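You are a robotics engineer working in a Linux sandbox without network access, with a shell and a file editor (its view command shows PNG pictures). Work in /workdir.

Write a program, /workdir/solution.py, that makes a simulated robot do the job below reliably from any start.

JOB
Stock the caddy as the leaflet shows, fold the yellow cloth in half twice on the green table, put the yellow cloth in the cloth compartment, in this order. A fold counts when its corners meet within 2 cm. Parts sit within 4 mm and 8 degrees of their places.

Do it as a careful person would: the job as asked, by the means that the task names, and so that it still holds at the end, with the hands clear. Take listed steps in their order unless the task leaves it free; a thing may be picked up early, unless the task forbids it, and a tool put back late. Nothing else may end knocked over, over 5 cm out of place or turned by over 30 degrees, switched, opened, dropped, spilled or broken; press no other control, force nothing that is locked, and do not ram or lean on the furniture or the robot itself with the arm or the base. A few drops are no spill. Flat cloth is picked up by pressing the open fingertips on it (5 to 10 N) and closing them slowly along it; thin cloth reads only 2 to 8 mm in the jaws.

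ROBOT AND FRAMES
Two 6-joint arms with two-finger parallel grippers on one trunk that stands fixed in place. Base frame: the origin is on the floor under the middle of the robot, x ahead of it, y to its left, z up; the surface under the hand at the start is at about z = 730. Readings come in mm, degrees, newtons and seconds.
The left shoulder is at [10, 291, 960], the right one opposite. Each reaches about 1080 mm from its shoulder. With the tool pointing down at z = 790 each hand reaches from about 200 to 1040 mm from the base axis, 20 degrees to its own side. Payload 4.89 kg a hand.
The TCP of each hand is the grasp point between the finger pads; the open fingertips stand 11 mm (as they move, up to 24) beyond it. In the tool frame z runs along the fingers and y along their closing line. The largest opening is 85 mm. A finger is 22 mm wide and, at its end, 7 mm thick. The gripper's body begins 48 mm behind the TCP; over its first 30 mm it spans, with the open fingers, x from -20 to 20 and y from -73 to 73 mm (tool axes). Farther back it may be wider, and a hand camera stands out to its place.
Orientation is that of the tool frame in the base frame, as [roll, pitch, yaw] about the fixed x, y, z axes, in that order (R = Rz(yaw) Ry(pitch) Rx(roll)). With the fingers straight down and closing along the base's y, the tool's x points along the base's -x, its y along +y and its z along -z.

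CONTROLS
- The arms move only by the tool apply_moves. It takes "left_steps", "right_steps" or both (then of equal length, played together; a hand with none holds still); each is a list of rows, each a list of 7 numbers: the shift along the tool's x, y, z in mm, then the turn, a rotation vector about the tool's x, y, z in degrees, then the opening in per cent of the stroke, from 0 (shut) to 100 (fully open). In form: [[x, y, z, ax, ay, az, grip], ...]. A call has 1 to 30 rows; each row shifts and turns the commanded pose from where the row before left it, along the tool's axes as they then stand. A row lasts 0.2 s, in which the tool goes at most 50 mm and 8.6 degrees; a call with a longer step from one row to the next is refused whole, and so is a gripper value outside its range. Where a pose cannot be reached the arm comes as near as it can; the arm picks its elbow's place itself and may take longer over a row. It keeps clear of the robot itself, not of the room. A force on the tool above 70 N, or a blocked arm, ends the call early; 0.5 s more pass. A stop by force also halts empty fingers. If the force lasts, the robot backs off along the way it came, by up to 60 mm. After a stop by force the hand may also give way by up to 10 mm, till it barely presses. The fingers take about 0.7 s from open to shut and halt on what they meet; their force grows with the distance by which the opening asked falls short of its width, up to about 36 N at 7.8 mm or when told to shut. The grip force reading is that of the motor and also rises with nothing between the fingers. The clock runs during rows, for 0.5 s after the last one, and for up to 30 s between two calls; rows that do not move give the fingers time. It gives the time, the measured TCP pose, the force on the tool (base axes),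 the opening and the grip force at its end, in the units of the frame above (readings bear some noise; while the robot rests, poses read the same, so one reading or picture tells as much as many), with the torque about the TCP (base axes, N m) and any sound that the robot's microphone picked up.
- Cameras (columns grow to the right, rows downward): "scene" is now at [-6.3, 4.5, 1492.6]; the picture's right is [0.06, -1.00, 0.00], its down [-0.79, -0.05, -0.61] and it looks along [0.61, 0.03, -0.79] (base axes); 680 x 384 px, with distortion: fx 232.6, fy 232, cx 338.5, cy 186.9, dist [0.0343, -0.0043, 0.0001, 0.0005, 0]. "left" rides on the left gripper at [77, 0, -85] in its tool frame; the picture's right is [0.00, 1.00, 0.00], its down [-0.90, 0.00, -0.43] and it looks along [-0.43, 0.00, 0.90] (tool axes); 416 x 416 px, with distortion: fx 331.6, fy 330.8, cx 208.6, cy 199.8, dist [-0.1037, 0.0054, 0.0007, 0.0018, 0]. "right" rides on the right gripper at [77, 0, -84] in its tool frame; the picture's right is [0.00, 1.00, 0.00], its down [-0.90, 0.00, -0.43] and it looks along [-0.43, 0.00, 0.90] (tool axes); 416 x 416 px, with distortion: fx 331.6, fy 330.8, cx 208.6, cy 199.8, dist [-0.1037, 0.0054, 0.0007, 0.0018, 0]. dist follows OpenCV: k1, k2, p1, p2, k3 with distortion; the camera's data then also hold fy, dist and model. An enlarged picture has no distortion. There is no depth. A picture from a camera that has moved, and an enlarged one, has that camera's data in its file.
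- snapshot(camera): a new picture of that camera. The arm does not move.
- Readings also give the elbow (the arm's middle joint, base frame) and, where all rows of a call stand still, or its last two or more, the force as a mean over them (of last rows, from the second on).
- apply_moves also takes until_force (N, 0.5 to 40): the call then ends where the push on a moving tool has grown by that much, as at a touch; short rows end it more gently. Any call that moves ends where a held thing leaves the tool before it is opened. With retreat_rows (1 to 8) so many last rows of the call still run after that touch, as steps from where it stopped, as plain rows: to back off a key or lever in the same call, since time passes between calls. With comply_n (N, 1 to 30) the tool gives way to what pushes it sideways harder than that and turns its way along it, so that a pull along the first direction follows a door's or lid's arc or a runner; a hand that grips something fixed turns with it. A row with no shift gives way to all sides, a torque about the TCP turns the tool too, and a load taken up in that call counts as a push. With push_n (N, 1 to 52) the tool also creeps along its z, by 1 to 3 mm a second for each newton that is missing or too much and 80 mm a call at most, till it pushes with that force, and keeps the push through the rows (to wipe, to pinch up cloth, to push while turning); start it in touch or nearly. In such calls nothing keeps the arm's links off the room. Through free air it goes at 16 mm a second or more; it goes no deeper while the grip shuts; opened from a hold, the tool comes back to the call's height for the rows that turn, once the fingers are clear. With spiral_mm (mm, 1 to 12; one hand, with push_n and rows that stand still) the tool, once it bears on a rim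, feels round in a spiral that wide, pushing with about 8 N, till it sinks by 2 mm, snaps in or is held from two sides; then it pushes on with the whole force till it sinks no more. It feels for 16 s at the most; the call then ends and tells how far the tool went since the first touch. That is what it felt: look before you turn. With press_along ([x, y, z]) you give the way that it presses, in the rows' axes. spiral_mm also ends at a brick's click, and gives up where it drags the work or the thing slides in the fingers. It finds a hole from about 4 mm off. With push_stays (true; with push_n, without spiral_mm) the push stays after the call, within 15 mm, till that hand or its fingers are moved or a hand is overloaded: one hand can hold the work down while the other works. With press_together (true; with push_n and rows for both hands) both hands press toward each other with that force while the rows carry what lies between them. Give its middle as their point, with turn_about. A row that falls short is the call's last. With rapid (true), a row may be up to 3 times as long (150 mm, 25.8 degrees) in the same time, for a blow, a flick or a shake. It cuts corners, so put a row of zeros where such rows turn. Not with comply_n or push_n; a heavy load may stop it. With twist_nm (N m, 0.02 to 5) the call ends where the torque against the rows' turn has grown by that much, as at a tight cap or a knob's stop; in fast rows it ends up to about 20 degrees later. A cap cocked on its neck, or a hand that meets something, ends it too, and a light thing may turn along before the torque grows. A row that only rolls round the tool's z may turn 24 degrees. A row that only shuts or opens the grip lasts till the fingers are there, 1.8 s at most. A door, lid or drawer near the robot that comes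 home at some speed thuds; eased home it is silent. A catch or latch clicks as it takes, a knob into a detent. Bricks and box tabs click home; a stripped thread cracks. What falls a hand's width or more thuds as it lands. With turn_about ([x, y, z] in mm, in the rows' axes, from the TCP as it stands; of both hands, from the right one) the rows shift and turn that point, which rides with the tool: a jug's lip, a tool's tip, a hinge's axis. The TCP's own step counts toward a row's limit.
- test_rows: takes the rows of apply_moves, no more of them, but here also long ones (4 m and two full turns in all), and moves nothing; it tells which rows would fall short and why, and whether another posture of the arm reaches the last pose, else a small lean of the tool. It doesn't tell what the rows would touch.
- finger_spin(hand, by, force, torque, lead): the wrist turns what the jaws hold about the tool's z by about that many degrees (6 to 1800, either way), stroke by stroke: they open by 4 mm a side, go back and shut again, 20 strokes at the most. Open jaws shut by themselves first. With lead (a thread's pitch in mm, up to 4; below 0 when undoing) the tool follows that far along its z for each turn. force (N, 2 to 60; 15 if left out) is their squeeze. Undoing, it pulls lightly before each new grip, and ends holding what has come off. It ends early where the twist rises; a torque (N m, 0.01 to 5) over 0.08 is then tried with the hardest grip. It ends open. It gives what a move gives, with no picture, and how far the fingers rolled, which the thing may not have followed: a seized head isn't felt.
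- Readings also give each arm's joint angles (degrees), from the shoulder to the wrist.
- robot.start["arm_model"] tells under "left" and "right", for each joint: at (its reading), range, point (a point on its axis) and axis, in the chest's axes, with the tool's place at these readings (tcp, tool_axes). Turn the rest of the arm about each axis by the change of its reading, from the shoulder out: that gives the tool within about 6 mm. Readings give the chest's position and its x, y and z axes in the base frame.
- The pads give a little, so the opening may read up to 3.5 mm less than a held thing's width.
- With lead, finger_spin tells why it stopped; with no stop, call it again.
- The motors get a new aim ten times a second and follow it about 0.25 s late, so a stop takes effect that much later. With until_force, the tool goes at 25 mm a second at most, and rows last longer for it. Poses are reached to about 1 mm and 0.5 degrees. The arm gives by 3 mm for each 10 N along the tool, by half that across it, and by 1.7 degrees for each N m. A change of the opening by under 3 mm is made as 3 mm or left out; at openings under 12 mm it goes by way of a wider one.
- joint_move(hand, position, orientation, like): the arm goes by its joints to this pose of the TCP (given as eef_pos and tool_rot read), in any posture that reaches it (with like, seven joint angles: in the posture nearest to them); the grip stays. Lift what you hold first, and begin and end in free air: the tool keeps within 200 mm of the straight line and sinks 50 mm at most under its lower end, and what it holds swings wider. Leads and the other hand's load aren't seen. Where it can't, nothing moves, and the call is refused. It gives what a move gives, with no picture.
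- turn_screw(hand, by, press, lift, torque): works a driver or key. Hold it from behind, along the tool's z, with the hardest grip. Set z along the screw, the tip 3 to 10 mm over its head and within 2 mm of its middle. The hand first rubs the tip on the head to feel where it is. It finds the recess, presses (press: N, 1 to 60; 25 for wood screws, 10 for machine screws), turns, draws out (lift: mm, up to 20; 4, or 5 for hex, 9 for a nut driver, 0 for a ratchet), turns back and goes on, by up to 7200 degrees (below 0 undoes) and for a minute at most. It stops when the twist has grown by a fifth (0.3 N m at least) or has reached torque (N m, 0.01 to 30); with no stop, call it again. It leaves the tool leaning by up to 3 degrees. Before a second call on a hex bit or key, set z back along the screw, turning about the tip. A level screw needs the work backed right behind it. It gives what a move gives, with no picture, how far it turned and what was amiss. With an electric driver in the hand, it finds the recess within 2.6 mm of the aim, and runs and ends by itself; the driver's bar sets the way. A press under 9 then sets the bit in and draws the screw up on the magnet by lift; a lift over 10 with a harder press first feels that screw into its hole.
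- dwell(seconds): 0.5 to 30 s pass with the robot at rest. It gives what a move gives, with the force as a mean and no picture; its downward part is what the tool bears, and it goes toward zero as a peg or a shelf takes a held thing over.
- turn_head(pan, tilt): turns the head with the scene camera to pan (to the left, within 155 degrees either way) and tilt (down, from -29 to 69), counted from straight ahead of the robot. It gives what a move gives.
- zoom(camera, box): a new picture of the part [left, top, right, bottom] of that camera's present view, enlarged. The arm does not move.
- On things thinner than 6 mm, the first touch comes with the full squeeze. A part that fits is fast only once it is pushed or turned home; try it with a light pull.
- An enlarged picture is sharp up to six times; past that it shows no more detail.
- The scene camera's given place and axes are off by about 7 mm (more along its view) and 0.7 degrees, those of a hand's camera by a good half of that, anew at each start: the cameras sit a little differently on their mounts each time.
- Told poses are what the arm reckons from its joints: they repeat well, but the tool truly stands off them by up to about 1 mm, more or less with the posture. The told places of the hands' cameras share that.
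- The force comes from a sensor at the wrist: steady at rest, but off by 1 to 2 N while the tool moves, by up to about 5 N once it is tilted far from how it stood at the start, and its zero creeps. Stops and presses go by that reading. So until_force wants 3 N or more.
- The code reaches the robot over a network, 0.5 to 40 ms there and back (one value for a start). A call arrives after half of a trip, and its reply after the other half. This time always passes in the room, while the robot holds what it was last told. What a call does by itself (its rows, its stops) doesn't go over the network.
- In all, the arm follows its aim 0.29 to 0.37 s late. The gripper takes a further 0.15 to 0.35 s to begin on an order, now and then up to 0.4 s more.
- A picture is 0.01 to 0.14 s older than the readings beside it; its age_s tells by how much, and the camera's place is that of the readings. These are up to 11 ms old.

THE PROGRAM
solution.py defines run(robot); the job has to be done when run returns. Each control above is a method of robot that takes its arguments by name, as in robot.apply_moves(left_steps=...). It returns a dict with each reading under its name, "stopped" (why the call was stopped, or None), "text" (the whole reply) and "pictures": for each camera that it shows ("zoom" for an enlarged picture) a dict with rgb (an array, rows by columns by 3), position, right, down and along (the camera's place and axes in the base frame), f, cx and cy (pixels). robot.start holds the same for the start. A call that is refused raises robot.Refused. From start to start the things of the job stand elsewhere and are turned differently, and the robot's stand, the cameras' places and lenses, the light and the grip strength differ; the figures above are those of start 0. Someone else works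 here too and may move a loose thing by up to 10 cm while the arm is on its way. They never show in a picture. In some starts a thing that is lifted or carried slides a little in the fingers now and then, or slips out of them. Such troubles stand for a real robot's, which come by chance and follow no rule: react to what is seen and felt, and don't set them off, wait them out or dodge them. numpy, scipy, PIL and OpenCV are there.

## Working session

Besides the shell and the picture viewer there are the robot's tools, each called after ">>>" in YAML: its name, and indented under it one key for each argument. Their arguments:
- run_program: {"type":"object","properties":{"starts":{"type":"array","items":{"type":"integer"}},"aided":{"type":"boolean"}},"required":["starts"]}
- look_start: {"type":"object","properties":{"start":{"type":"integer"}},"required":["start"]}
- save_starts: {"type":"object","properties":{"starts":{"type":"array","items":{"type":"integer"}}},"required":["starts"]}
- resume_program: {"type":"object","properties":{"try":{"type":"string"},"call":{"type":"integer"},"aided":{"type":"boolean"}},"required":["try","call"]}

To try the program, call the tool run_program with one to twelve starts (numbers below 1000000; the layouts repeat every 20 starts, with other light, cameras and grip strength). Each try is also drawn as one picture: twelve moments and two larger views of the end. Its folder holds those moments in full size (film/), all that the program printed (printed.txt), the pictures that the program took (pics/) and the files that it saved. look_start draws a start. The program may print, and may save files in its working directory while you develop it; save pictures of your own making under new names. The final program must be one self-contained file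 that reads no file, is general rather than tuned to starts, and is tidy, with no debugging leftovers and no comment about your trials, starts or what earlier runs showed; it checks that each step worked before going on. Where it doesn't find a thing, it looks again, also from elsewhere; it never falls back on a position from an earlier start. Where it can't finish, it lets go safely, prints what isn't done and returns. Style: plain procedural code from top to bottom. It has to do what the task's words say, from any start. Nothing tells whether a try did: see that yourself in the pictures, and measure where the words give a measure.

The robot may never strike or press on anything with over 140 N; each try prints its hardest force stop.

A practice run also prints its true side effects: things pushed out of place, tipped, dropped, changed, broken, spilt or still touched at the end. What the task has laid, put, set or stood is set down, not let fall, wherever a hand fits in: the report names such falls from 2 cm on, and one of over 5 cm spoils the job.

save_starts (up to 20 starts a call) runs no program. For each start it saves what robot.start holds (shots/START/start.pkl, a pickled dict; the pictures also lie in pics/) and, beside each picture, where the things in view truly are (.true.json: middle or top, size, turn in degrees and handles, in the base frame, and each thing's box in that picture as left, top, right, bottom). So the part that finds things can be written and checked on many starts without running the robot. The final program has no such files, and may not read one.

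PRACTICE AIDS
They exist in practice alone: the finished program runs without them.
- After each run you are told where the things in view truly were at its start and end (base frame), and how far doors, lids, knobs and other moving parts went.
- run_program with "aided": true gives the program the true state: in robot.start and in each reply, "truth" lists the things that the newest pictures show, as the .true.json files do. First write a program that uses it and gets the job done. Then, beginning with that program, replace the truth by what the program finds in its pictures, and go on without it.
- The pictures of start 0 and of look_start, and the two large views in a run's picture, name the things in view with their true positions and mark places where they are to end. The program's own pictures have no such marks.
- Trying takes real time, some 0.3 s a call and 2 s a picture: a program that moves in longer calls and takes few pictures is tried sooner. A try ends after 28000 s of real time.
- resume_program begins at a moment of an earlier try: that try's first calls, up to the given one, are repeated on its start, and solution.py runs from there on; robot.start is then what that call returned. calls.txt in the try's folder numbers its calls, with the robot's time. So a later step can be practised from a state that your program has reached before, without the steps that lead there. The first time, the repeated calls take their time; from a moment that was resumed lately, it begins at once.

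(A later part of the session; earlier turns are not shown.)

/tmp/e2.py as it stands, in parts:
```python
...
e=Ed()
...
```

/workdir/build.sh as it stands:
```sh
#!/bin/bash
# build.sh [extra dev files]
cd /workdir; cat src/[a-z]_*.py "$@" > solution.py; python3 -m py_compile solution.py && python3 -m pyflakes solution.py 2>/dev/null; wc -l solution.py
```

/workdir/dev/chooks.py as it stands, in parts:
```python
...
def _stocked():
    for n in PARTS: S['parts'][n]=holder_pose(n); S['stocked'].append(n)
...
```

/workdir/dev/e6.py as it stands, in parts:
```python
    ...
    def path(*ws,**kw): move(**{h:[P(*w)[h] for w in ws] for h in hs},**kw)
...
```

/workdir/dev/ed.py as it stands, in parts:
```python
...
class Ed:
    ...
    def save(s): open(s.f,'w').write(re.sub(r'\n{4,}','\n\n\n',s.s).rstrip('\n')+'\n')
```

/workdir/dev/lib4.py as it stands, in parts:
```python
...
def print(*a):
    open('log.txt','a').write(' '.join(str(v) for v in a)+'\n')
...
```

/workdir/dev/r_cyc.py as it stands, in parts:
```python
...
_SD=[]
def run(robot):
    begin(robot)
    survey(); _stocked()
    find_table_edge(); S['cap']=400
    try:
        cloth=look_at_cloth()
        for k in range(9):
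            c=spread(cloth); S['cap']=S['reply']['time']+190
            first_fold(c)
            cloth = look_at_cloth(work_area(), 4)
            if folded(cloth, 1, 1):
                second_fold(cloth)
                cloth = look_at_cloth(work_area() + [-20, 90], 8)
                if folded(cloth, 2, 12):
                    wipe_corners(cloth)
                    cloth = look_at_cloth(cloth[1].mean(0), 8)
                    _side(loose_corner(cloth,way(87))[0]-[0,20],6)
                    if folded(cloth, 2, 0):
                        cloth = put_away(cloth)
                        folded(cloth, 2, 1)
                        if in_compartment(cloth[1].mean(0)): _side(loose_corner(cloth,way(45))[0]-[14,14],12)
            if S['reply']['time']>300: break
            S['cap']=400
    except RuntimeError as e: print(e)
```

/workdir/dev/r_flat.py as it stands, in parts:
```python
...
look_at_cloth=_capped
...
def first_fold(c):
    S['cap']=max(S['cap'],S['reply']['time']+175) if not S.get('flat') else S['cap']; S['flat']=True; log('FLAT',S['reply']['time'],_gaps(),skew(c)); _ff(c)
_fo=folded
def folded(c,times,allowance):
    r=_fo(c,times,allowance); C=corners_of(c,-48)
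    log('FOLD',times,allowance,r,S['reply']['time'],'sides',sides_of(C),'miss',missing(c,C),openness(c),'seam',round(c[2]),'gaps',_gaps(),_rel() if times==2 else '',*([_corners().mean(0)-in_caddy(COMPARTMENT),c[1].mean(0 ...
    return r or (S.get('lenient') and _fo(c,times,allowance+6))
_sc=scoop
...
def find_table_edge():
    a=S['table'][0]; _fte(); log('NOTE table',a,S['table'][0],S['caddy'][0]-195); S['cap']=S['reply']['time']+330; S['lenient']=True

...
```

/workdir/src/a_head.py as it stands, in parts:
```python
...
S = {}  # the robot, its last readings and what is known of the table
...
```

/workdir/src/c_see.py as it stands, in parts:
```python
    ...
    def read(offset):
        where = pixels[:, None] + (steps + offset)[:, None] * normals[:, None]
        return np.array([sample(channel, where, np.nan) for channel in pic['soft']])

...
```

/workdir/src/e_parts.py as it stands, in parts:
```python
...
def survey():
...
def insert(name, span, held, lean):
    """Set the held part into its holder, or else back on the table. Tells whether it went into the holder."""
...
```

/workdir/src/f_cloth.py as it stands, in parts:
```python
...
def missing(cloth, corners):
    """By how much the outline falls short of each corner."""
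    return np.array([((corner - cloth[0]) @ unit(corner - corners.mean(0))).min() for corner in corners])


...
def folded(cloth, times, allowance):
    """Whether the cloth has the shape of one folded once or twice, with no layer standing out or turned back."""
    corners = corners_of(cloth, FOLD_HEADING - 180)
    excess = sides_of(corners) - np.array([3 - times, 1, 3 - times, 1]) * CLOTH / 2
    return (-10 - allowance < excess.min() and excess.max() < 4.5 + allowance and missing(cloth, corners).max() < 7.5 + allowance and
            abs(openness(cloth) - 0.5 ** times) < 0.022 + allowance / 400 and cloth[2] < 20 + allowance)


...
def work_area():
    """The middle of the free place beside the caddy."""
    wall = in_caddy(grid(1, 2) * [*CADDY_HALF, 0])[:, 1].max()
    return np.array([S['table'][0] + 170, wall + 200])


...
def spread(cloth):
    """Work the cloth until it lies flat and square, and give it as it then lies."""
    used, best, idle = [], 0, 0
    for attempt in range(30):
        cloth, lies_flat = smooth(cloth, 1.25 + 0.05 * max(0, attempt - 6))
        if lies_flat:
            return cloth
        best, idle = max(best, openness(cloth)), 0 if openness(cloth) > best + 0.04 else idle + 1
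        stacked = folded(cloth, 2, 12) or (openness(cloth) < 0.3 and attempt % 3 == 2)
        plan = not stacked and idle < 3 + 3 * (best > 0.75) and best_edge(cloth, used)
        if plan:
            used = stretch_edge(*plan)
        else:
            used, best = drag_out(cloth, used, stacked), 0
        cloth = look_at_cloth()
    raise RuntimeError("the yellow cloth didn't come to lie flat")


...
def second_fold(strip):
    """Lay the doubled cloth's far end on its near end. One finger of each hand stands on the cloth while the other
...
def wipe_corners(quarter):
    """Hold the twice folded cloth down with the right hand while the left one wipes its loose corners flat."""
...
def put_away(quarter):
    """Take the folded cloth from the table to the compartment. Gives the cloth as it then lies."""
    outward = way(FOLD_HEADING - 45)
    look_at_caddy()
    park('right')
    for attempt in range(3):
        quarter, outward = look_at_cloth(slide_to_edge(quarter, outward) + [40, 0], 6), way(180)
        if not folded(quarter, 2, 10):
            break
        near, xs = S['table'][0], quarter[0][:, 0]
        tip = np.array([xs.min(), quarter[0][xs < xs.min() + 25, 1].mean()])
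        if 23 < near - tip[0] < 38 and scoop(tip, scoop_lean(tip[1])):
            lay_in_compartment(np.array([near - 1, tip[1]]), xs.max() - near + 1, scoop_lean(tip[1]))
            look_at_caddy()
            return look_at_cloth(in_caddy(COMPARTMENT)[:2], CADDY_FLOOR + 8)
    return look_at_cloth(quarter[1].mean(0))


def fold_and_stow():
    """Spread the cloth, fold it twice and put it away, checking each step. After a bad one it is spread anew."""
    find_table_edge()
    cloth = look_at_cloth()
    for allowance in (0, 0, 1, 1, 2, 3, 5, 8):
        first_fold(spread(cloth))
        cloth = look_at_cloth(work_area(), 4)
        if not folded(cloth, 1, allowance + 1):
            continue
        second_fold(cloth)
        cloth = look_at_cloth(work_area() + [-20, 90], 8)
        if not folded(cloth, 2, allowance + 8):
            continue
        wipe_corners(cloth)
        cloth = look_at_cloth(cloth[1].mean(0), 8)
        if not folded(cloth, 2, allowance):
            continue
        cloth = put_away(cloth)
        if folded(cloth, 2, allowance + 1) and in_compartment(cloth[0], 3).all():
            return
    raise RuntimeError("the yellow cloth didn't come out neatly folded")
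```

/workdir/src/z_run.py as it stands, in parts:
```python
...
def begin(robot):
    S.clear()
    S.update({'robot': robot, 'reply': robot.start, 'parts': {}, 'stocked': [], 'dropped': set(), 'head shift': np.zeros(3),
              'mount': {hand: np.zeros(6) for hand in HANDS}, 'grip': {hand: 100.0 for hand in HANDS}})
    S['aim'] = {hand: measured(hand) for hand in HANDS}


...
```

View /workdir/pics/m.png

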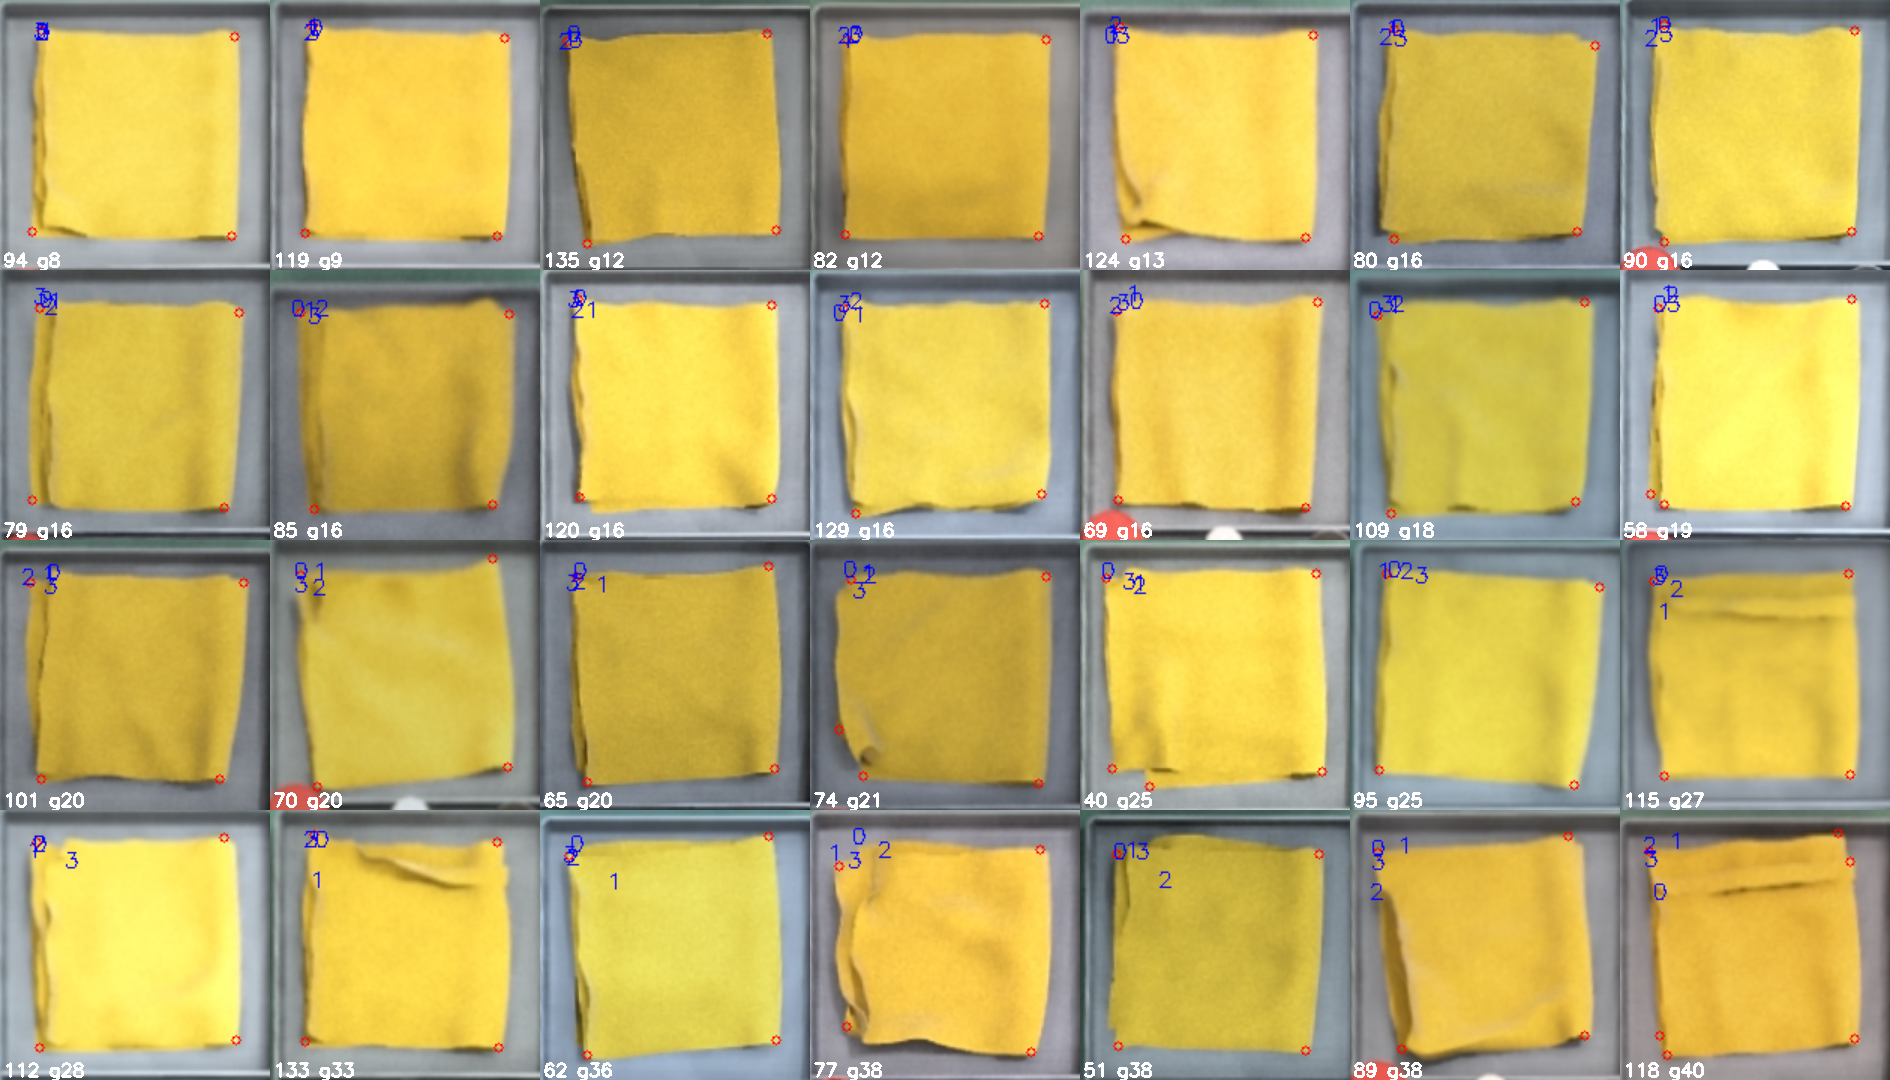

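```bash
cd /workdir && cat > /tmp/e4.py <<'E'
import sys; sys.path.insert(0,'dev'); from ed import Ed; e=Ed()
e.rep("excess.max() < 4.5 + allowance and missing(cloth, corners).max() < 7.5 + allowance","excess.max() < 6 + allowance and missing(cloth, corners).max() < 9 + allowance")
e.rep("cloth[2] < 20 + allowance)","cloth[2] < 11.5 + 2 * allowance)")
e.rep("for allowance in (0, 0, 1, 1, 2, 3, 5, 8):","for allowance in (0, 0, 0, 0.5, 1, 1, 2, 3, 5, 8):")
e.rep("if not folded(cloth, 1, allowance + 1):","if not folded(cloth, 1, allowance + 2):")
e.rep("if not folded(cloth, 2, allowance + 8):","if not folded(cloth, 2, allowance + 10):")
e.rep("if not folded(cloth, 2, allowance):","if not folded(cloth, 2, allowance + 5):")
e.rep("if folded(cloth, 2, allowance + 1) and in_comp","if folded(cloth, 2, allowance) and in_comp")
e.rep("if not folded(quarter, 2, 10):","if not folded(quarter, 2, 12):")
e.rep("stacked = folded(cloth, 2, 12) or","stacked = folded(cloth, 2, 14) or")
e.save()
open('dev/r_cyc.py','w').write('''
def run(robot):
    begin(robot)
    survey(); _stocked()
    find_table_edge(); S['cap']=370; S['lenient']=False
    try:
        cloth=look_at_cloth()
        for k in range(9):
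            c=spread(cloth); S['cap']=S['reply']['time']+190
            first_fold(c)
            cloth = look_at_cloth(work_area(), 4)
            if folded(cloth, 1, 4):
                second_fold(cloth)
                cloth = look_at_cloth(work_area() + [-20, 90], 8)
                if folded(cloth, 2, 12):
                    wipe_corners(cloth)
                    cloth = look_at_cloth(cloth[1].mean(0), 8)
                    if folded(cloth, 2, 8):
                        cloth = put_away(cloth)
                        folded(cloth, 2, 0)
            if S['reply']['time']>370: break
            S['cap']=390
    except RuntimeError as e: print(e)
''')
s=open('dev/r_flat.py').read()
s=s.replace("    r=_fo(c,times,allowance); C=","    r=_fo(c,times,allowance)\n    if allowance==14: return r\n    C=")
open('dev/r_flat.py','w').write(s)
E
python3 /tmp/e4.py && ./build.sh dev/hooks.py dev/chooks.py dev/r_flat.py dev/r_cyc.py && python3 -c "import solution"
```

```text
1978 solution.py
```

>>> run_program:
  starts: [140,142,143,146,147,148,150,151,152,154,156,157]
  aided: true

```text
start 140: the program ran to its end; ended at 391 s after 148 calls; force stops 0; side effects: none; picture: runs/073_start140/film.png
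truly, at the start (base frame, mm): contact spray can middle [747.0, -401.0, 778.0], turned 171.0 degrees; screen cleaner middle [442.0, -277.0, 775.0], turned 162.0 degrees; dusting brush middle [653.0, -380.0, 768.0], turned -91.0 degrees; solder dispenser middle [745.0, -260.0, 761.0], turned 87.0 degrees; heat paste middle [655.0, -486.0, 749.0], turned -60.0 degrees; orange tape roll middle [615.0, -293.0, 739.0], turned 176.0 degrees; fuse pack middle [599.0, -402.0, 745.0], turned 14.0 degrees; yellow cloth middle [707.0, 153.0, 746.0], its own corners [[601.0, 190.0, 735.0], [647.0, 145.0, 733.0], [738.0, 56.0, 731.0], [735.0, 212.0, 755.0]], 32% lying open; green table top [748.0, 28.0, 730.0], turned -90.0 degrees; cloth compartment top [669.0, -140.0, 736.0], turned -90.0 degrees; grey caddy middle [603.0, -140.0, 744.0], turned -90.0 degrees; folded blue t-shirt middle [638.0, -752.0, 759.0], turned -89.0 degrees
truly, at the end (base frame, mm): contact spray can middle [747.0, -401.0, 778.0], turned 171.0 degrees; screen cleaner middle [442.0, -277.0, 775.0], turned 162.0 degrees; dusting brush middle [653.0, -380.0, 768.0], turned -91.0 degrees; solder dispenser middle [745.0, -260.0, 761.0], turned 87.0 degrees; heat paste middle [655.0, -486.0, 749.0], turned -60.0 degrees; orange tape roll middle [615.0, -293.0, 739.0], turned 176.0 degrees; fuse pack middle [599.0, -402.0, 745.0], turned 14.0 degrees; yellow cloth middle [617.0, 157.0, 733.0], its own corners [[743.0, 30.0, 732.0], [766.0, 274.0, 731.0], [501.0, 308.0, 744.0], [488.0, 34.0, 749.0]], 92% lying open; green table top [748.0, 28.0, 730.0], turned -90.0 degrees; cloth compartment top [669.0, -140.0, 736.0], turned -90.0 degrees; grey caddy middle [603.0, -140.0, 744.0], turned -90.0 degrees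; green drive module middle [503.0, 670.0, 741.0], turned -90.0 degrees; red drive module middle [458.0, 670.0, 741.0], turned -90.0 degrees; blue drive module middle [548.0, 670.0, 741.0], turned -90.0 degrees; leaflet middle [944.0, -100.0, 863.0], turned -90.0 degrees
dev cap

start 142: the program ran to its end; ended at 407 s after 162 calls; force stops 0; side effects: none; picture: runs/073_start142/film.png
truly, at the start (base frame, mm): contact spray can middle [638.0, -415.0, 778.0], turned 61.0 degrees; screen cleaner middle [759.0, -301.0, 775.0], turned -152.0 degrees; dusting brush middle [483.0, -220.0, 768.0], turned 94.0 degrees; solder dispenser middle [503.0, -321.0, 761.0], turned 51.0 degrees; heat paste middle [651.0, -254.0, 749.0], turned -109.0 degrees; orange tape roll middle [572.0, -276.0, 739.0], turned -106.0 degrees; fuse pack middle [518.0, -370.0, 745.0], turned 99.0 degrees; yellow cloth middle [614.0, 165.0, 753.0], its own corners [[528.0, 190.0, 737.0], [576.0, 127.0, 731.0], [685.0, 92.0, 731.0], [590.0, 226.0, 731.0]], 20% lying open; green table top [748.0, 77.0, 730.0], turned -90.0 degrees; cloth compartment top [669.0, -90.0, 736.0], turned -90.0 degrees; grey caddy middle [603.0, -90.0, 744.0], turned -90.0 degrees; folded blue t-shirt middle [638.0, -702.0, 759.0], turned -89.0 degrees
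truly, at the end (base frame, mm): contact spray can middle [638.0, -415.0, 778.0], turned 61.0 degrees; screen cleaner middle [759.0, -301.0, 775.0], turned -152.0 degrees; dusting brush middle [483.0, -220.0, 768.0], turned 94.0 degrees; solder dispenser middle [503.0, -321.0, 761.0], turned 51.0 degrees; heat paste middle [651.0, -254.0, 749.0], turned -109.0 degrees; orange tape roll middle [572.0, -276.0, 739.0], turned -106.0 degrees; fuse pack middle [518.0, -370.0, 745.0], turned 99.0 degrees; yellow cloth middle [675.0, 231.0, 736.0], its own corners [[543.0, 204.0, 739.0], [725.0, 396.0, 731.0], [575.0, 277.0, 744.0], [713.0, 68.0, 744.0]], 48% lying open; green table top [748.0, 77.0, 730.0], turned -90.0 degrees; cloth compartment top [669.0, -90.0, 736.0], turned -90.0 degrees; leaflet middle [940.0, -4.0, 863.0], turned -83.0 degrees; grey caddy middle [603.0, -90.0, 744.0], turned -90.0 degrees
dev cap

start 143: the program ran to its end; ended at 417 s after 176 calls; force stops 0; side effects: none; picture: runs/073_start143/film.png
truly, at the start (base frame, mm): contact spray can middle [926.0, -363.0, 778.0], turned 41.0 degrees; screen cleaner middle [646.0, -278.0, 775.0], turned -167.0 degrees; dusting brush middle [552.0, -340.0, 768.0], turned 93.0 degrees; solder dispenser middle [641.0, -413.0, 761.0], turned 41.0 degrees; heat paste middle [857.0, -160.0, 749.0], turned 9.0 degrees; orange tape roll middle [805.0, -426.0, 739.0], turned 127.0 degrees; fuse pack middle [724.0, -302.0, 745.0], turned -2.0 degrees; yellow cloth middle [696.0, 179.0, 746.0], its own corners [[607.0, 249.0, 735.0], [641.0, 184.0, 731.0], [723.0, 81.0, 731.0], [770.0, 237.0, 736.0]], 29% lying open; green table top [798.0, 77.0, 730.0], turned -90.0 degrees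; cloth compartment top [719.0, -90.0, 736.0], turned -90.0 degrees; grey caddy middle [653.0, -90.0, 744.0], turned -90.0 degrees; folded blue t-shirt middle [688.0, -702.0, 759.0], turned -89.0 degrees; leaflet middle [1006.0, -110.0, 863.0], turned -90.0 degrees
truly, at the end (base frame, mm): contact spray can middle [926.0, -363.0, 778.0], turned 41.0 degrees; screen cleaner middle [646.0, -278.0, 775.0], turned -167.0 degrees; dusting brush middle [552.0, -340.0, 768.0], turned 93.0 degrees; solder dispenser middle [641.0, -413.0, 761.0], turned 41.0 degrees; heat paste middle [857.0, -160.0, 749.0], turned 9.0 degrees; orange tape roll middle [805.0, -426.0, 739.0], turned 127.0 degrees; fuse pack middle [724.0, -302.0, 745.0], turned -2.0 degrees; yellow cloth middle [728.0, -84.0, 740.0], its own corners [[795.0, -26.0, 752.0], [790.0, -24.0, 753.0], [790.0, -15.0, 744.0], [791.0, -22.0, 743.0]], 24% lying open; green table top [798.0, 77.0, 730.0], turned -90.0 degrees; cloth compartment top [719.0, -90.0, 736.0], turned -90.0 degrees; folded blue t-shirt middle [688.0, -702.0, 759.0], turned -89.0 degrees; folded blue t-shirt middle [684.0, -712.0, 739.0], turned -91.0 degrees; grey caddy middle [653.0, -90.0, 744.0], turned -90.0 degrees

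start 146: the program ran to its end; ended at 393 s after 152 calls; force stops 0; side effects: none; picture: runs/073_start146/film.png
truly, at the start (base frame, mm): contact spray can middle [602.0, -442.0, 778.0], turned -20.0 degrees; screen cleaner middle [524.0, -222.0, 775.0], turned -118.0 degrees; dusting brush middle [591.0, -220.0, 768.0], turned -63.0 degrees; solder dispenser middle [532.0, -313.0, 761.0], turned -17.0 degrees; heat paste middle [618.0, -330.0, 749.0], turned -134.0 degrees; orange tape roll middle [777.0, -283.0, 739.0], turned 138.0 degrees; fuse pack middle [461.0, -322.0, 745.0], turned -6.0 degrees; yellow cloth middle [654.0, 283.0, 749.0], its own corners [[555.0, 275.0, 735.0], [609.0, 260.0, 731.0], [727.0, 216.0, 731.0], [654.0, 322.0, 750.0]], 27% lying open; green table top [748.0, 77.0, 730.0], turned -90.0 degrees; cloth compartment top [669.0, -90.0, 736.0], turned -90.0 degrees; grey caddy middle [603.0, -90.0, 744.0], turned -90.0 degrees; leaflet middle [956.0, -208.0, 863.0], turned -82.0 degrees
truly, at the end (base frame, mm): contact spray can middle [602.0, -442.0, 778.0], turned -20.0 degrees; screen cleaner middle [524.0, -222.0, 775.0], turned -118.0 degrees; dusting brush middle [591.0, -220.0, 768.0], turned -63.0 degrees; solder dispenser middle [532.0, -313.0, 761.0], turned -17.0 degrees; heat paste middle [618.0, -330.0, 749.0], turned -134.0 degrees; orange tape roll middle [777.0, -283.0, 739.0], turned 138.0 degrees; fuse pack middle [461.0, -322.0, 745.0], turned -6.0 degrees; yellow cloth middle [643.0, 252.0, 733.0], its own corners [[602.0, 398.0, 731.0], [501.0, 200.0, 731.0], [712.0, 67.0, 738.0], [576.0, 282.0, 731.0]], 58% lying open; green table top [748.0, 77.0, 730.0], turned -90.0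 degrees; cloth compartment top [669.0, -90.0, 736.0], turned -90.0 degrees; grey caddy middle [603.0, -90.0, 744.0], turned -90.0 degrees; leaflet middle [956.0, -208.0, 863.0], turned -82.0 degrees
dev cap

start 147: the program ran to its end; ended at 385 s after 155 calls; force stops 0; side effects: none; picture: runs/073_start147/film.png
truly, at the start (base frame, mm): contact spray can middle [567.0, -401.0, 778.0], turned -62.0 degrees; screen cleaner middle [529.0, -324.0, 775.0], turned 109.0 degrees; dusting brush middle [681.0, -279.0, 768.0], turned 154.0 degrees; solder dispenser middle [510.0, -444.0, 761.0], turned 134.0 degrees; heat paste middle [743.0, -307.0, 749.0], turned 160.0 degrees; orange tape roll middle [792.0, -434.0, 739.0], turned -178.0 degrees; fuse pack middle [460.0, -281.0, 745.0], turned -52.0 degrees; yellow cloth middle [634.0, 149.0, 748.0], its own corners [[541.0, 184.0, 736.0], [581.0, 135.0, 731.0], [693.0, 65.0, 731.0], [655.0, 209.0, 741.0]], 24% lying open; green table top [748.0, 27.0, 730.0], turned -90.0 degrees; cloth compartment top [669.0, -140.0, 736.0], turned -90.0 degrees; grey caddy middle [603.0, -140.0, 744.0], turned -90.0 degrees
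truly, at the end (base frame, mm): contact spray can middle [567.0, -401.0, 778.0], turned -62.0 degrees; screen cleaner middle [529.0, -324.0, 775.0], turned 109.0 degrees; dusting brush middle [681.0, -279.0, 768.0], turned 154.0 degrees; solder dispenser middle [510.0, -444.0, 761.0], turned 134.0 degrees; heat paste middle [743.0, -307.0, 749.0], turned 160.0 degrees; orange tape roll middle [792.0, -434.0, 739.0], turned -178.0 degrees; fuse pack middle [460.0, -281.0, 745.0], turned -52.0 degrees; yellow cloth middle [577.0, 169.0, 732.0], its own corners [[708.0, 27.0, 739.0], [715.0, 292.0, 731.0], [446.0, 312.0, 731.0], [438.0, 39.0, 732.0]], 98% lying open; green table top [748.0, 27.0, 730.0], turned -90.0 degrees; cloth compartment top [669.0, -140.0, 736.0], turned -90.0 degrees; grey caddy middle [603.0, -140.0, 744.0], turned -90.0 degrees; leaflet middle [966.0, -95.0, 863.0], turned -92.0 degrees
dev cap

start 148: the program ran to its end; ended at 474 s after 187 calls; force stops 0; side effects: none; picture: runs/073_start148/film.png
truly, at the start (base frame, mm): contact spray can middle [561.0, -504.0, 778.0], turned 82.0 degrees; screen cleaner middle [396.0, -411.0, 775.0], turned 97.0 degrees; dusting brush middle [550.0, -325.0, 768.0], turned -125.0 degrees; solder dispenser middle [424.0, -336.0, 761.0], turned 63.0 degrees; heat paste middle [495.0, -490.0, 749.0], turned -35.0 degrees; orange tape roll middle [657.0, -502.0, 739.0], turned -35.0 degrees; fuse pack middle [560.0, -431.0, 745.0], turned 2.0 degrees; yellow cloth middle [640.0, 64.0, 748.0], its own corners [[557.0, 124.0, 743.0], [580.0, 51.0, 730.0], [679.0, -16.0, 731.0], [782.0, 79.0, 731.0]], 31% lying open; green table top [698.0, -22.0, 730.0], turned -90.0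 degrees; cloth compartment top [619.0, -190.0, 736.0], turned -90.0 degrees; grey caddy middle [553.0, -190.0, 744.0], turned -90.0 degrees; leaflet middle [898.0, -245.0, 863.0], turned -97.0 degrees; folded blue t-shirt middle [588.0, -802.0, 759.0], turned -89.0 degrees
truly, at the end (base frame, mm): contact spray can middle [561.0, -504.0, 778.0], turned 82.0 degrees; screen cleaner middle [396.0, -411.0, 775.0], turned 97.0 degrees; dusting brush middle [550.0, -325.0, 768.0], turned -125.0 degrees; solder dispenser middle [424.0, -336.0, 761.0], turned 63.0 degrees; heat paste middle [495.0, -490.0, 749.0], turned -35.0 degrees; orange tape roll middle [657.0, -502.0, 739.0], turned -35.0 degrees; fuse pack middle [560.0, -431.0, 745.0], turned 2.0 degrees; yellow cloth middle [627.0, -189.0, 740.0], its own corners [[691.0, -125.0, 748.0], [690.0, -129.0, 741.0], [691.0, -121.0, 738.0], [691.0, -133.0, 737.0]], 25% lying open; green table top [698.0, -22.0, 730.0], turned -90.0 degrees; cloth compartment top [619.0, -190.0, 736.0], turned -90.0 degrees; folded blue t-shirt middle [588.0, -802.0, 759.0], turned -89.0 degrees; folded blue t-shirt middle [584.0, -812.0, 739.0], turned -91.0 degrees; grey caddy middle [553.0, -190.0, 744.0], turned -90.0 degrees; leaflet middle [898.0, -245.0, 863.0], turned -97.0 degrees

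start 150: the program ran to its end; ended at 469 s after 184 calls; force stops 0; side effects: none; picture: runs/073_start150/film.png
truly, at the start (base frame, mm): contact spray can middle [786.0, -472.0, 778.0], turned -60.0 degrees; screen cleaner middle [770.0, -344.0, 775.0], turned 120.0 degrees; dusting brush middle [710.0, -466.0, 768.0], turned 180.0 degrees; solder dispenser middle [518.0, -387.0, 761.0], turned -164.0 degrees; heat paste middle [531.0, -327.0, 749.0], turned -59.0 degrees; orange tape roll middle [857.0, -352.0, 739.0], turned 88.0 degrees; fuse pack middle [607.0, -343.0, 745.0], turned 97.0 degrees; yellow cloth middle [721.0, 160.0, 748.0], its own corners [[626.0, 194.0, 736.0], [677.0, 154.0, 731.0], [779.0, 78.0, 731.0], [730.0, 251.0, 731.0]], 22% lying open; green table top [848.0, -22.0, 730.0], turned -90.0 degrees; cloth compartment top [769.0, -190.0, 736.0], turned -90.0 degrees; grey caddy middle [703.0, -190.0, 744.0], turned -90.0 degrees
truly, at the end (base frame, mm): contact spray can middle [786.0, -472.0, 778.0], turned -60.0 degrees; screen cleaner middle [770.0, -344.0, 775.0], turned 120.0 degrees; dusting brush middle [710.0, -466.0, 768.0], turned 180.0 degrees; solder dispenser middle [518.0, -387.0, 761.0], turned -164.0 degrees; heat paste middle [531.0, -327.0, 749.0], turned -59.0 degrees; orange tape roll middle [857.0, -352.0, 739.0], turned 88.0 degrees; fuse pack middle [607.0, -343.0, 745.0], turned 97.0 degrees; yellow cloth middle [781.0, -186.0, 740.0], its own corners [[839.0, -115.0, 751.0], [830.0, -147.0, 737.0], [842.0, -114.0, 743.0], [840.0, -125.0, 746.0]], 26% lying open; green table top [848.0, -22.0, 730.0], turned -90.0 degrees; cloth compartment top [769.0, -190.0, 736.0],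 turned -90.0 degrees; folded blue t-shirt middle [738.0, -802.0, 759.0], turned -89.0 degrees; folded blue t-shirt middle [734.0, -812.0, 739.0], turned -91.0 degrees; grey caddy middle [703.0, -190.0, 744.0], turned -90.0 degrees

start 151: the program ran to its end; ended at 522 s after 211 calls; force stops 0; side effects: none; picture: runs/073_start151/film.png
truly, at the start (base frame, mm): contact spray can middle [720.0, -187.0, 778.0], turned 178.0 degrees; screen cleaner middle [635.0, -388.0, 775.0], turned -154.0 degrees; dusting brush middle [791.0, -225.0, 768.0], turned 110.0 degrees; solder dispenser middle [547.0, -234.0, 761.0], turned 74.0 degrees; heat paste middle [492.0, -269.0, 749.0], turned -49.0 degrees; orange tape roll middle [490.0, -379.0, 739.0], turned 105.0 degrees; fuse pack middle [658.0, -212.0, 745.0], turned -158.0 degrees; yellow cloth middle [625.0, 322.0, 746.0], its own corners [[528.0, 359.0, 733.0], [579.0, 323.0, 731.0], [692.0, 241.0, 731.0], [642.0, 381.0, 734.0]], 24% lying open; green table top [698.0, 127.0, 730.0], turned -90.0 degrees; cloth compartment top [619.0, -40.0, 736.0], turned -90.0 degrees; leaflet middle [843.0, 78.0, 863.0], turned -91.0 degrees; grey caddy middle [553.0, -40.0, 744.0], turned -90.0 degrees
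truly, at the end (base frame, mm): contact spray can middle [720.0, -187.0, 778.0], turned 178.0 degrees; screen cleaner middle [635.0, -388.0, 775.0], turned -154.0 degrees; dusting brush middle [791.0, -225.0, 768.0], turned 110.0 degrees; solder dispenser middle [547.0, -234.0, 761.0], turned 74.0 degrees; heat paste middle [492.0, -269.0, 749.0], turned -49.0 degrees; orange tape roll middle [490.0, -379.0, 739.0], turned 105.0 degrees; fuse pack middle [658.0, -212.0, 745.0], turned -158.0 degrees; yellow cloth middle [621.0, -35.0, 740.0], its own corners [[679.0, 37.0, 741.0], [686.0, 32.0, 744.0], [683.0, 30.0, 755.0], [679.0, 22.0, 741.0]], 25% lying open; green table top [698.0, 127.0, 730.0], turned -90.0 degrees; cloth compartment top [619.0, -40.0, 736.0], turned -90.0 degrees; folded blue t-shirt middle [588.0, -652.0, 759.0], turned -89.0 degrees; folded blue t-shirt middle [584.0, -662.0, 739.0], turned -91.0 degrees; leaflet middle [843.0, 78.0, 863.0], turned -91.0 degrees; grey caddy middle [553.0, -40.0, 744.0], turned -90.0 degrees

start 152: the program ran to its end; ended at 392 s after 158 calls; force stops 0; side effects: none; picture: runs/073_start152/film.png
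truly, at the start (base frame, mm): contact spray can middle [753.0, -329.0, 778.0], turned -71.0 degrees; screen cleaner middle [829.0, -299.0, 775.0], turned -107.0 degrees; dusting brush middle [605.0, -415.0, 768.0], turned 2.0 degrees; solder dispenser middle [648.0, -373.0, 761.0], turned -12.0 degrees; heat paste middle [603.0, -357.0, 749.0], turned -176.0 degrees; orange tape roll middle [693.0, -441.0, 739.0], turned 177.0 degrees; fuse pack middle [524.0, -304.0, 745.0], turned 152.0 degrees; yellow cloth middle [686.0, 162.0, 749.0], its own corners [[591.0, 151.0, 736.0], [641.0, 138.0, 731.0], [781.0, 122.0, 731.0], [643.0, 231.0, 731.0]], 24% lying open; green table top [798.0, 28.0, 730.0], turned -90.0 degrees; cloth compartment top [719.0, -140.0, 736.0], turned -90.0 degrees; grey caddy middle [653.0, -140.0, 744.0], turned -90.0 degrees; folded blue t-shirt middle [688.0, -752.0, 759.0], turned -89.0 degrees; folded blue t-shirt middle [684.0, -762.0, 739.0], turned -91.0 degrees
truly, at the end (base frame, mm): contact spray can middle [753.0, -329.0, 778.0], turned -71.0 degrees; screen cleaner middle [829.0, -299.0, 775.0], turned -107.0 degrees; dusting brush middle [605.0, -415.0, 768.0], turned 2.0 degrees; solder dispenser middle [648.0, -373.0, 761.0], turned -12.0 degrees; heat paste middle [603.0, -357.0, 749.0], turned -176.0 degrees; orange tape roll middle [693.0, -441.0, 739.0], turned 177.0 degrees; fuse pack middle [524.0, -304.0, 745.0], turned 152.0 degrees; yellow cloth middle [652.0, 187.0, 731.0], its own corners [[534.0, 342.0, 731.0], [502.0, 75.0, 731.0], [767.0, 33.0, 742.0], [807.0, 307.0, 733.0]], 99% lying open; green table top [798.0, 28.0, 730.0], turned -90.0 degrees; cloth compartment top [719.0, -140.0, 736.0], turned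 -90.0 degrees; grey caddy middle [653.0, -140.0, 744.0], turned -90.0 degrees; leaflet middle [1005.0, -60.0, 863.0], turned -97.0 degrees
dev cap

start 154: the program ran to its end; ended at 413 s after 161 calls; force stops 0; side effects: none; picture: runs/073_start154/film.png
truly, at the start (base frame, mm): contact spray can middle [820.0, -458.0, 778.0], turned -87.0 degrees; screen cleaner middle [657.0, -422.0, 775.0], turned 7.0 degrees; dusting brush middle [855.0, -322.0, 768.0], turned 8.0 degrees; solder dispenser middle [691.0, -499.0, 761.0], turned -20.0 degrees; heat paste middle [681.0, -319.0, 749.0], turned 16.0 degrees; orange tape roll middle [768.0, -355.0, 739.0], turned 68.0 degrees; fuse pack middle [579.0, -372.0, 745.0], turned 124.0 degrees; yellow cloth middle [734.0, 133.0, 745.0], its own corners [[631.0, 187.0, 744.0], [672.0, 129.0, 731.0], [805.0, 60.0, 731.0], [846.0, 217.0, 731.0]], 34% lying open; green table top [798.0, -22.0, 730.0], turned -90.0 degrees; cloth compartment top [719.0, -190.0, 736.0], turned -90.0 degrees; grey caddy middle [653.0, -190.0, 744.0], turned -90.0 degrees
truly, at the end (base frame, mm): contact spray can middle [820.0, -458.0, 778.0], turned -87.0 degrees; screen cleaner middle [657.0, -422.0, 775.0], turned 7.0 degrees; dusting brush middle [855.0, -322.0, 768.0], turned 8.0 degrees; solder dispenser middle [691.0, -499.0, 761.0], turned -20.0 degrees; heat paste middle [681.0, -319.0, 749.0], turned 16.0 degrees; orange tape roll middle [768.0, -355.0, 739.0], turned 68.0 degrees; fuse pack middle [579.0, -372.0, 745.0], turned 124.0 degrees; yellow cloth middle [722.0, 126.0, 734.0], its own corners [[736.0, -44.0, 742.0], [620.0, 82.0, 736.0], [728.0, 239.0, 733.0], [627.0, 190.0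, 739.0]], 49% lying open; green table top [798.0, -22.0, 730.0], turned -90.0 degrees; cloth compartment top [719.0, -190.0, 736.0], turned -90.0 degrees; grey caddy middle [653.0, -190.0, 744.0], turned -90.0 degrees; leaflet middle [991.0, -298.0, 863.0], turned -91.0 degrees
dev cap

start 156: the program ran to its end; ended at 414 s after 170 calls; force stops 0; side effects: none; picture: runs/073_start156/film.png
truly, at the start (base frame, mm): contact spray can middle [569.0, -203.0, 778.0], turned -150.0 degrees; screen cleaner middle [559.0, -261.0, 775.0], turned -2.0 degrees; dusting brush middle [873.0, -204.0, 768.0], turned 80.0 degrees; solder dispenser middle [504.0, -191.0, 761.0], turned 170.0 degrees; heat paste middle [803.0, -336.0, 749.0], turned -118.0 degrees; orange tape roll middle [643.0, -309.0, 739.0], turned 94.0 degrees; fuse pack middle [788.0, -257.0, 745.0], turned 124.0 degrees; yellow cloth middle [742.0, 244.0, 747.0], its own corners [[661.0, 299.0, 731.0], [683.0, 232.0, 731.0], [812.0, 161.0, 731.0], [759.0, 279.0, 742.0]], 24% lying open; green table top [798.0, 127.0, 730.0], turned -90.0 degrees; cloth compartment top [719.0, -40.0, 736.0], turned -90.0 degrees; grey caddy middle [653.0, -40.0, 744.0], turned -90.0 degrees
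truly, at the end (base frame, mm): contact spray can middle [569.0, -203.0, 778.0], turned -150.0 degrees; screen cleaner middle [559.0, -261.0, 775.0], turned -2.0 degrees; dusting brush middle [873.0, -204.0, 768.0], turned 80.0 degrees; solder dispenser middle [504.0, -191.0, 761.0], turned 170.0 degrees; heat paste middle [803.0, -336.0, 749.0], turned -118.0 degrees; orange tape roll middle [643.0, -309.0, 739.0], turned 94.0 degrees; fuse pack middle [788.0, -257.0, 745.0], turned 124.0 degrees; yellow cloth middle [660.0, 281.0, 733.0], its own corners [[785.0, 392.0, 743.0], [721.0, 145.0, 746.0], [489.0, 188.0, 731.0], [598.0, 440.0, 733.0]], 76% lying open; green table top [798.0, 127.0, 730.0], turned -90.0 degrees; cloth compartment top [719.0, -40.0, 736.0], turned -90.0 degrees; grey caddy middle [653.0, -40.0, 744.0], turned -90.0 degrees; leaflet middle [1020.0, -8.0, 863.0], turned -87.0 degrees
dev cap

start 157: the program ran to its end; ended at 452 s after 176 calls; force stops 0; side effects: none; picture: runs/073_start157/film.png
truly, at the start (base frame, mm): contact spray can middle [803.0, -142.0, 778.0], turned 37.0 degrees; screen cleaner middle [788.0, -304.0, 775.0], turned 10.0 degrees; dusting brush middle [809.0, -204.0, 768.0], turned 106.0 degrees; solder dispenser middle [971.0, -89.0, 761.0], turned -59.0 degrees; heat paste middle [929.0, -225.0, 749.0], turned -16.0 degrees; orange tape roll middle [712.0, -179.0, 739.0], turned -96.0 degrees; fuse pack middle [627.0, -226.0, 745.0], turned 150.0 degrees; yellow cloth middle [784.0, 297.0, 750.0], its own corners [[689.0, 281.0, 739.0], [750.0, 279.0, 731.0], [889.0, 261.0, 731.0], [728.0, 325.0, 731.0]], 21% lying open; green table top [898.0, 177.0, 730.0], turned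 -90.0 degrees; cloth compartment top [819.0, 10.0, 736.0], turned -90.0 degrees
truly, at the end (base frame, mm): contact spray can middle [803.0, -142.0, 778.0], turned 37.0 degrees; screen cleaner middle [788.0, -304.0, 775.0], turned 10.0 degrees; dusting brush middle [809.0, -204.0, 768.0], turned 106.0 degrees; solder dispenser middle [971.0, -89.0, 761.0], turned -59.0 degrees; heat paste middle [929.0, -225.0, 749.0], turned -16.0 degrees; orange tape roll middle [712.0, -179.0, 739.0], turned -96.0 degrees; fuse pack middle [627.0, -226.0, 745.0], turned 150.0 degrees; yellow cloth middle [645.0, 420.0, 735.0], its own corners [[642.0, 502.0, 731.0], [634.0, 524.0, 734.0], [631.0, 526.0, 736.0], [636.0, 475.0, 731.0]], 28% lying open; green table top [898.0, 177.0, 730.0], turned -90.0 degrees; cloth compartment top [819.0, 10.0, 736.0], turned -90.0 degrees; grey caddy middle [753.0, 10.0, 744.0], turned -90.0 degrees
```

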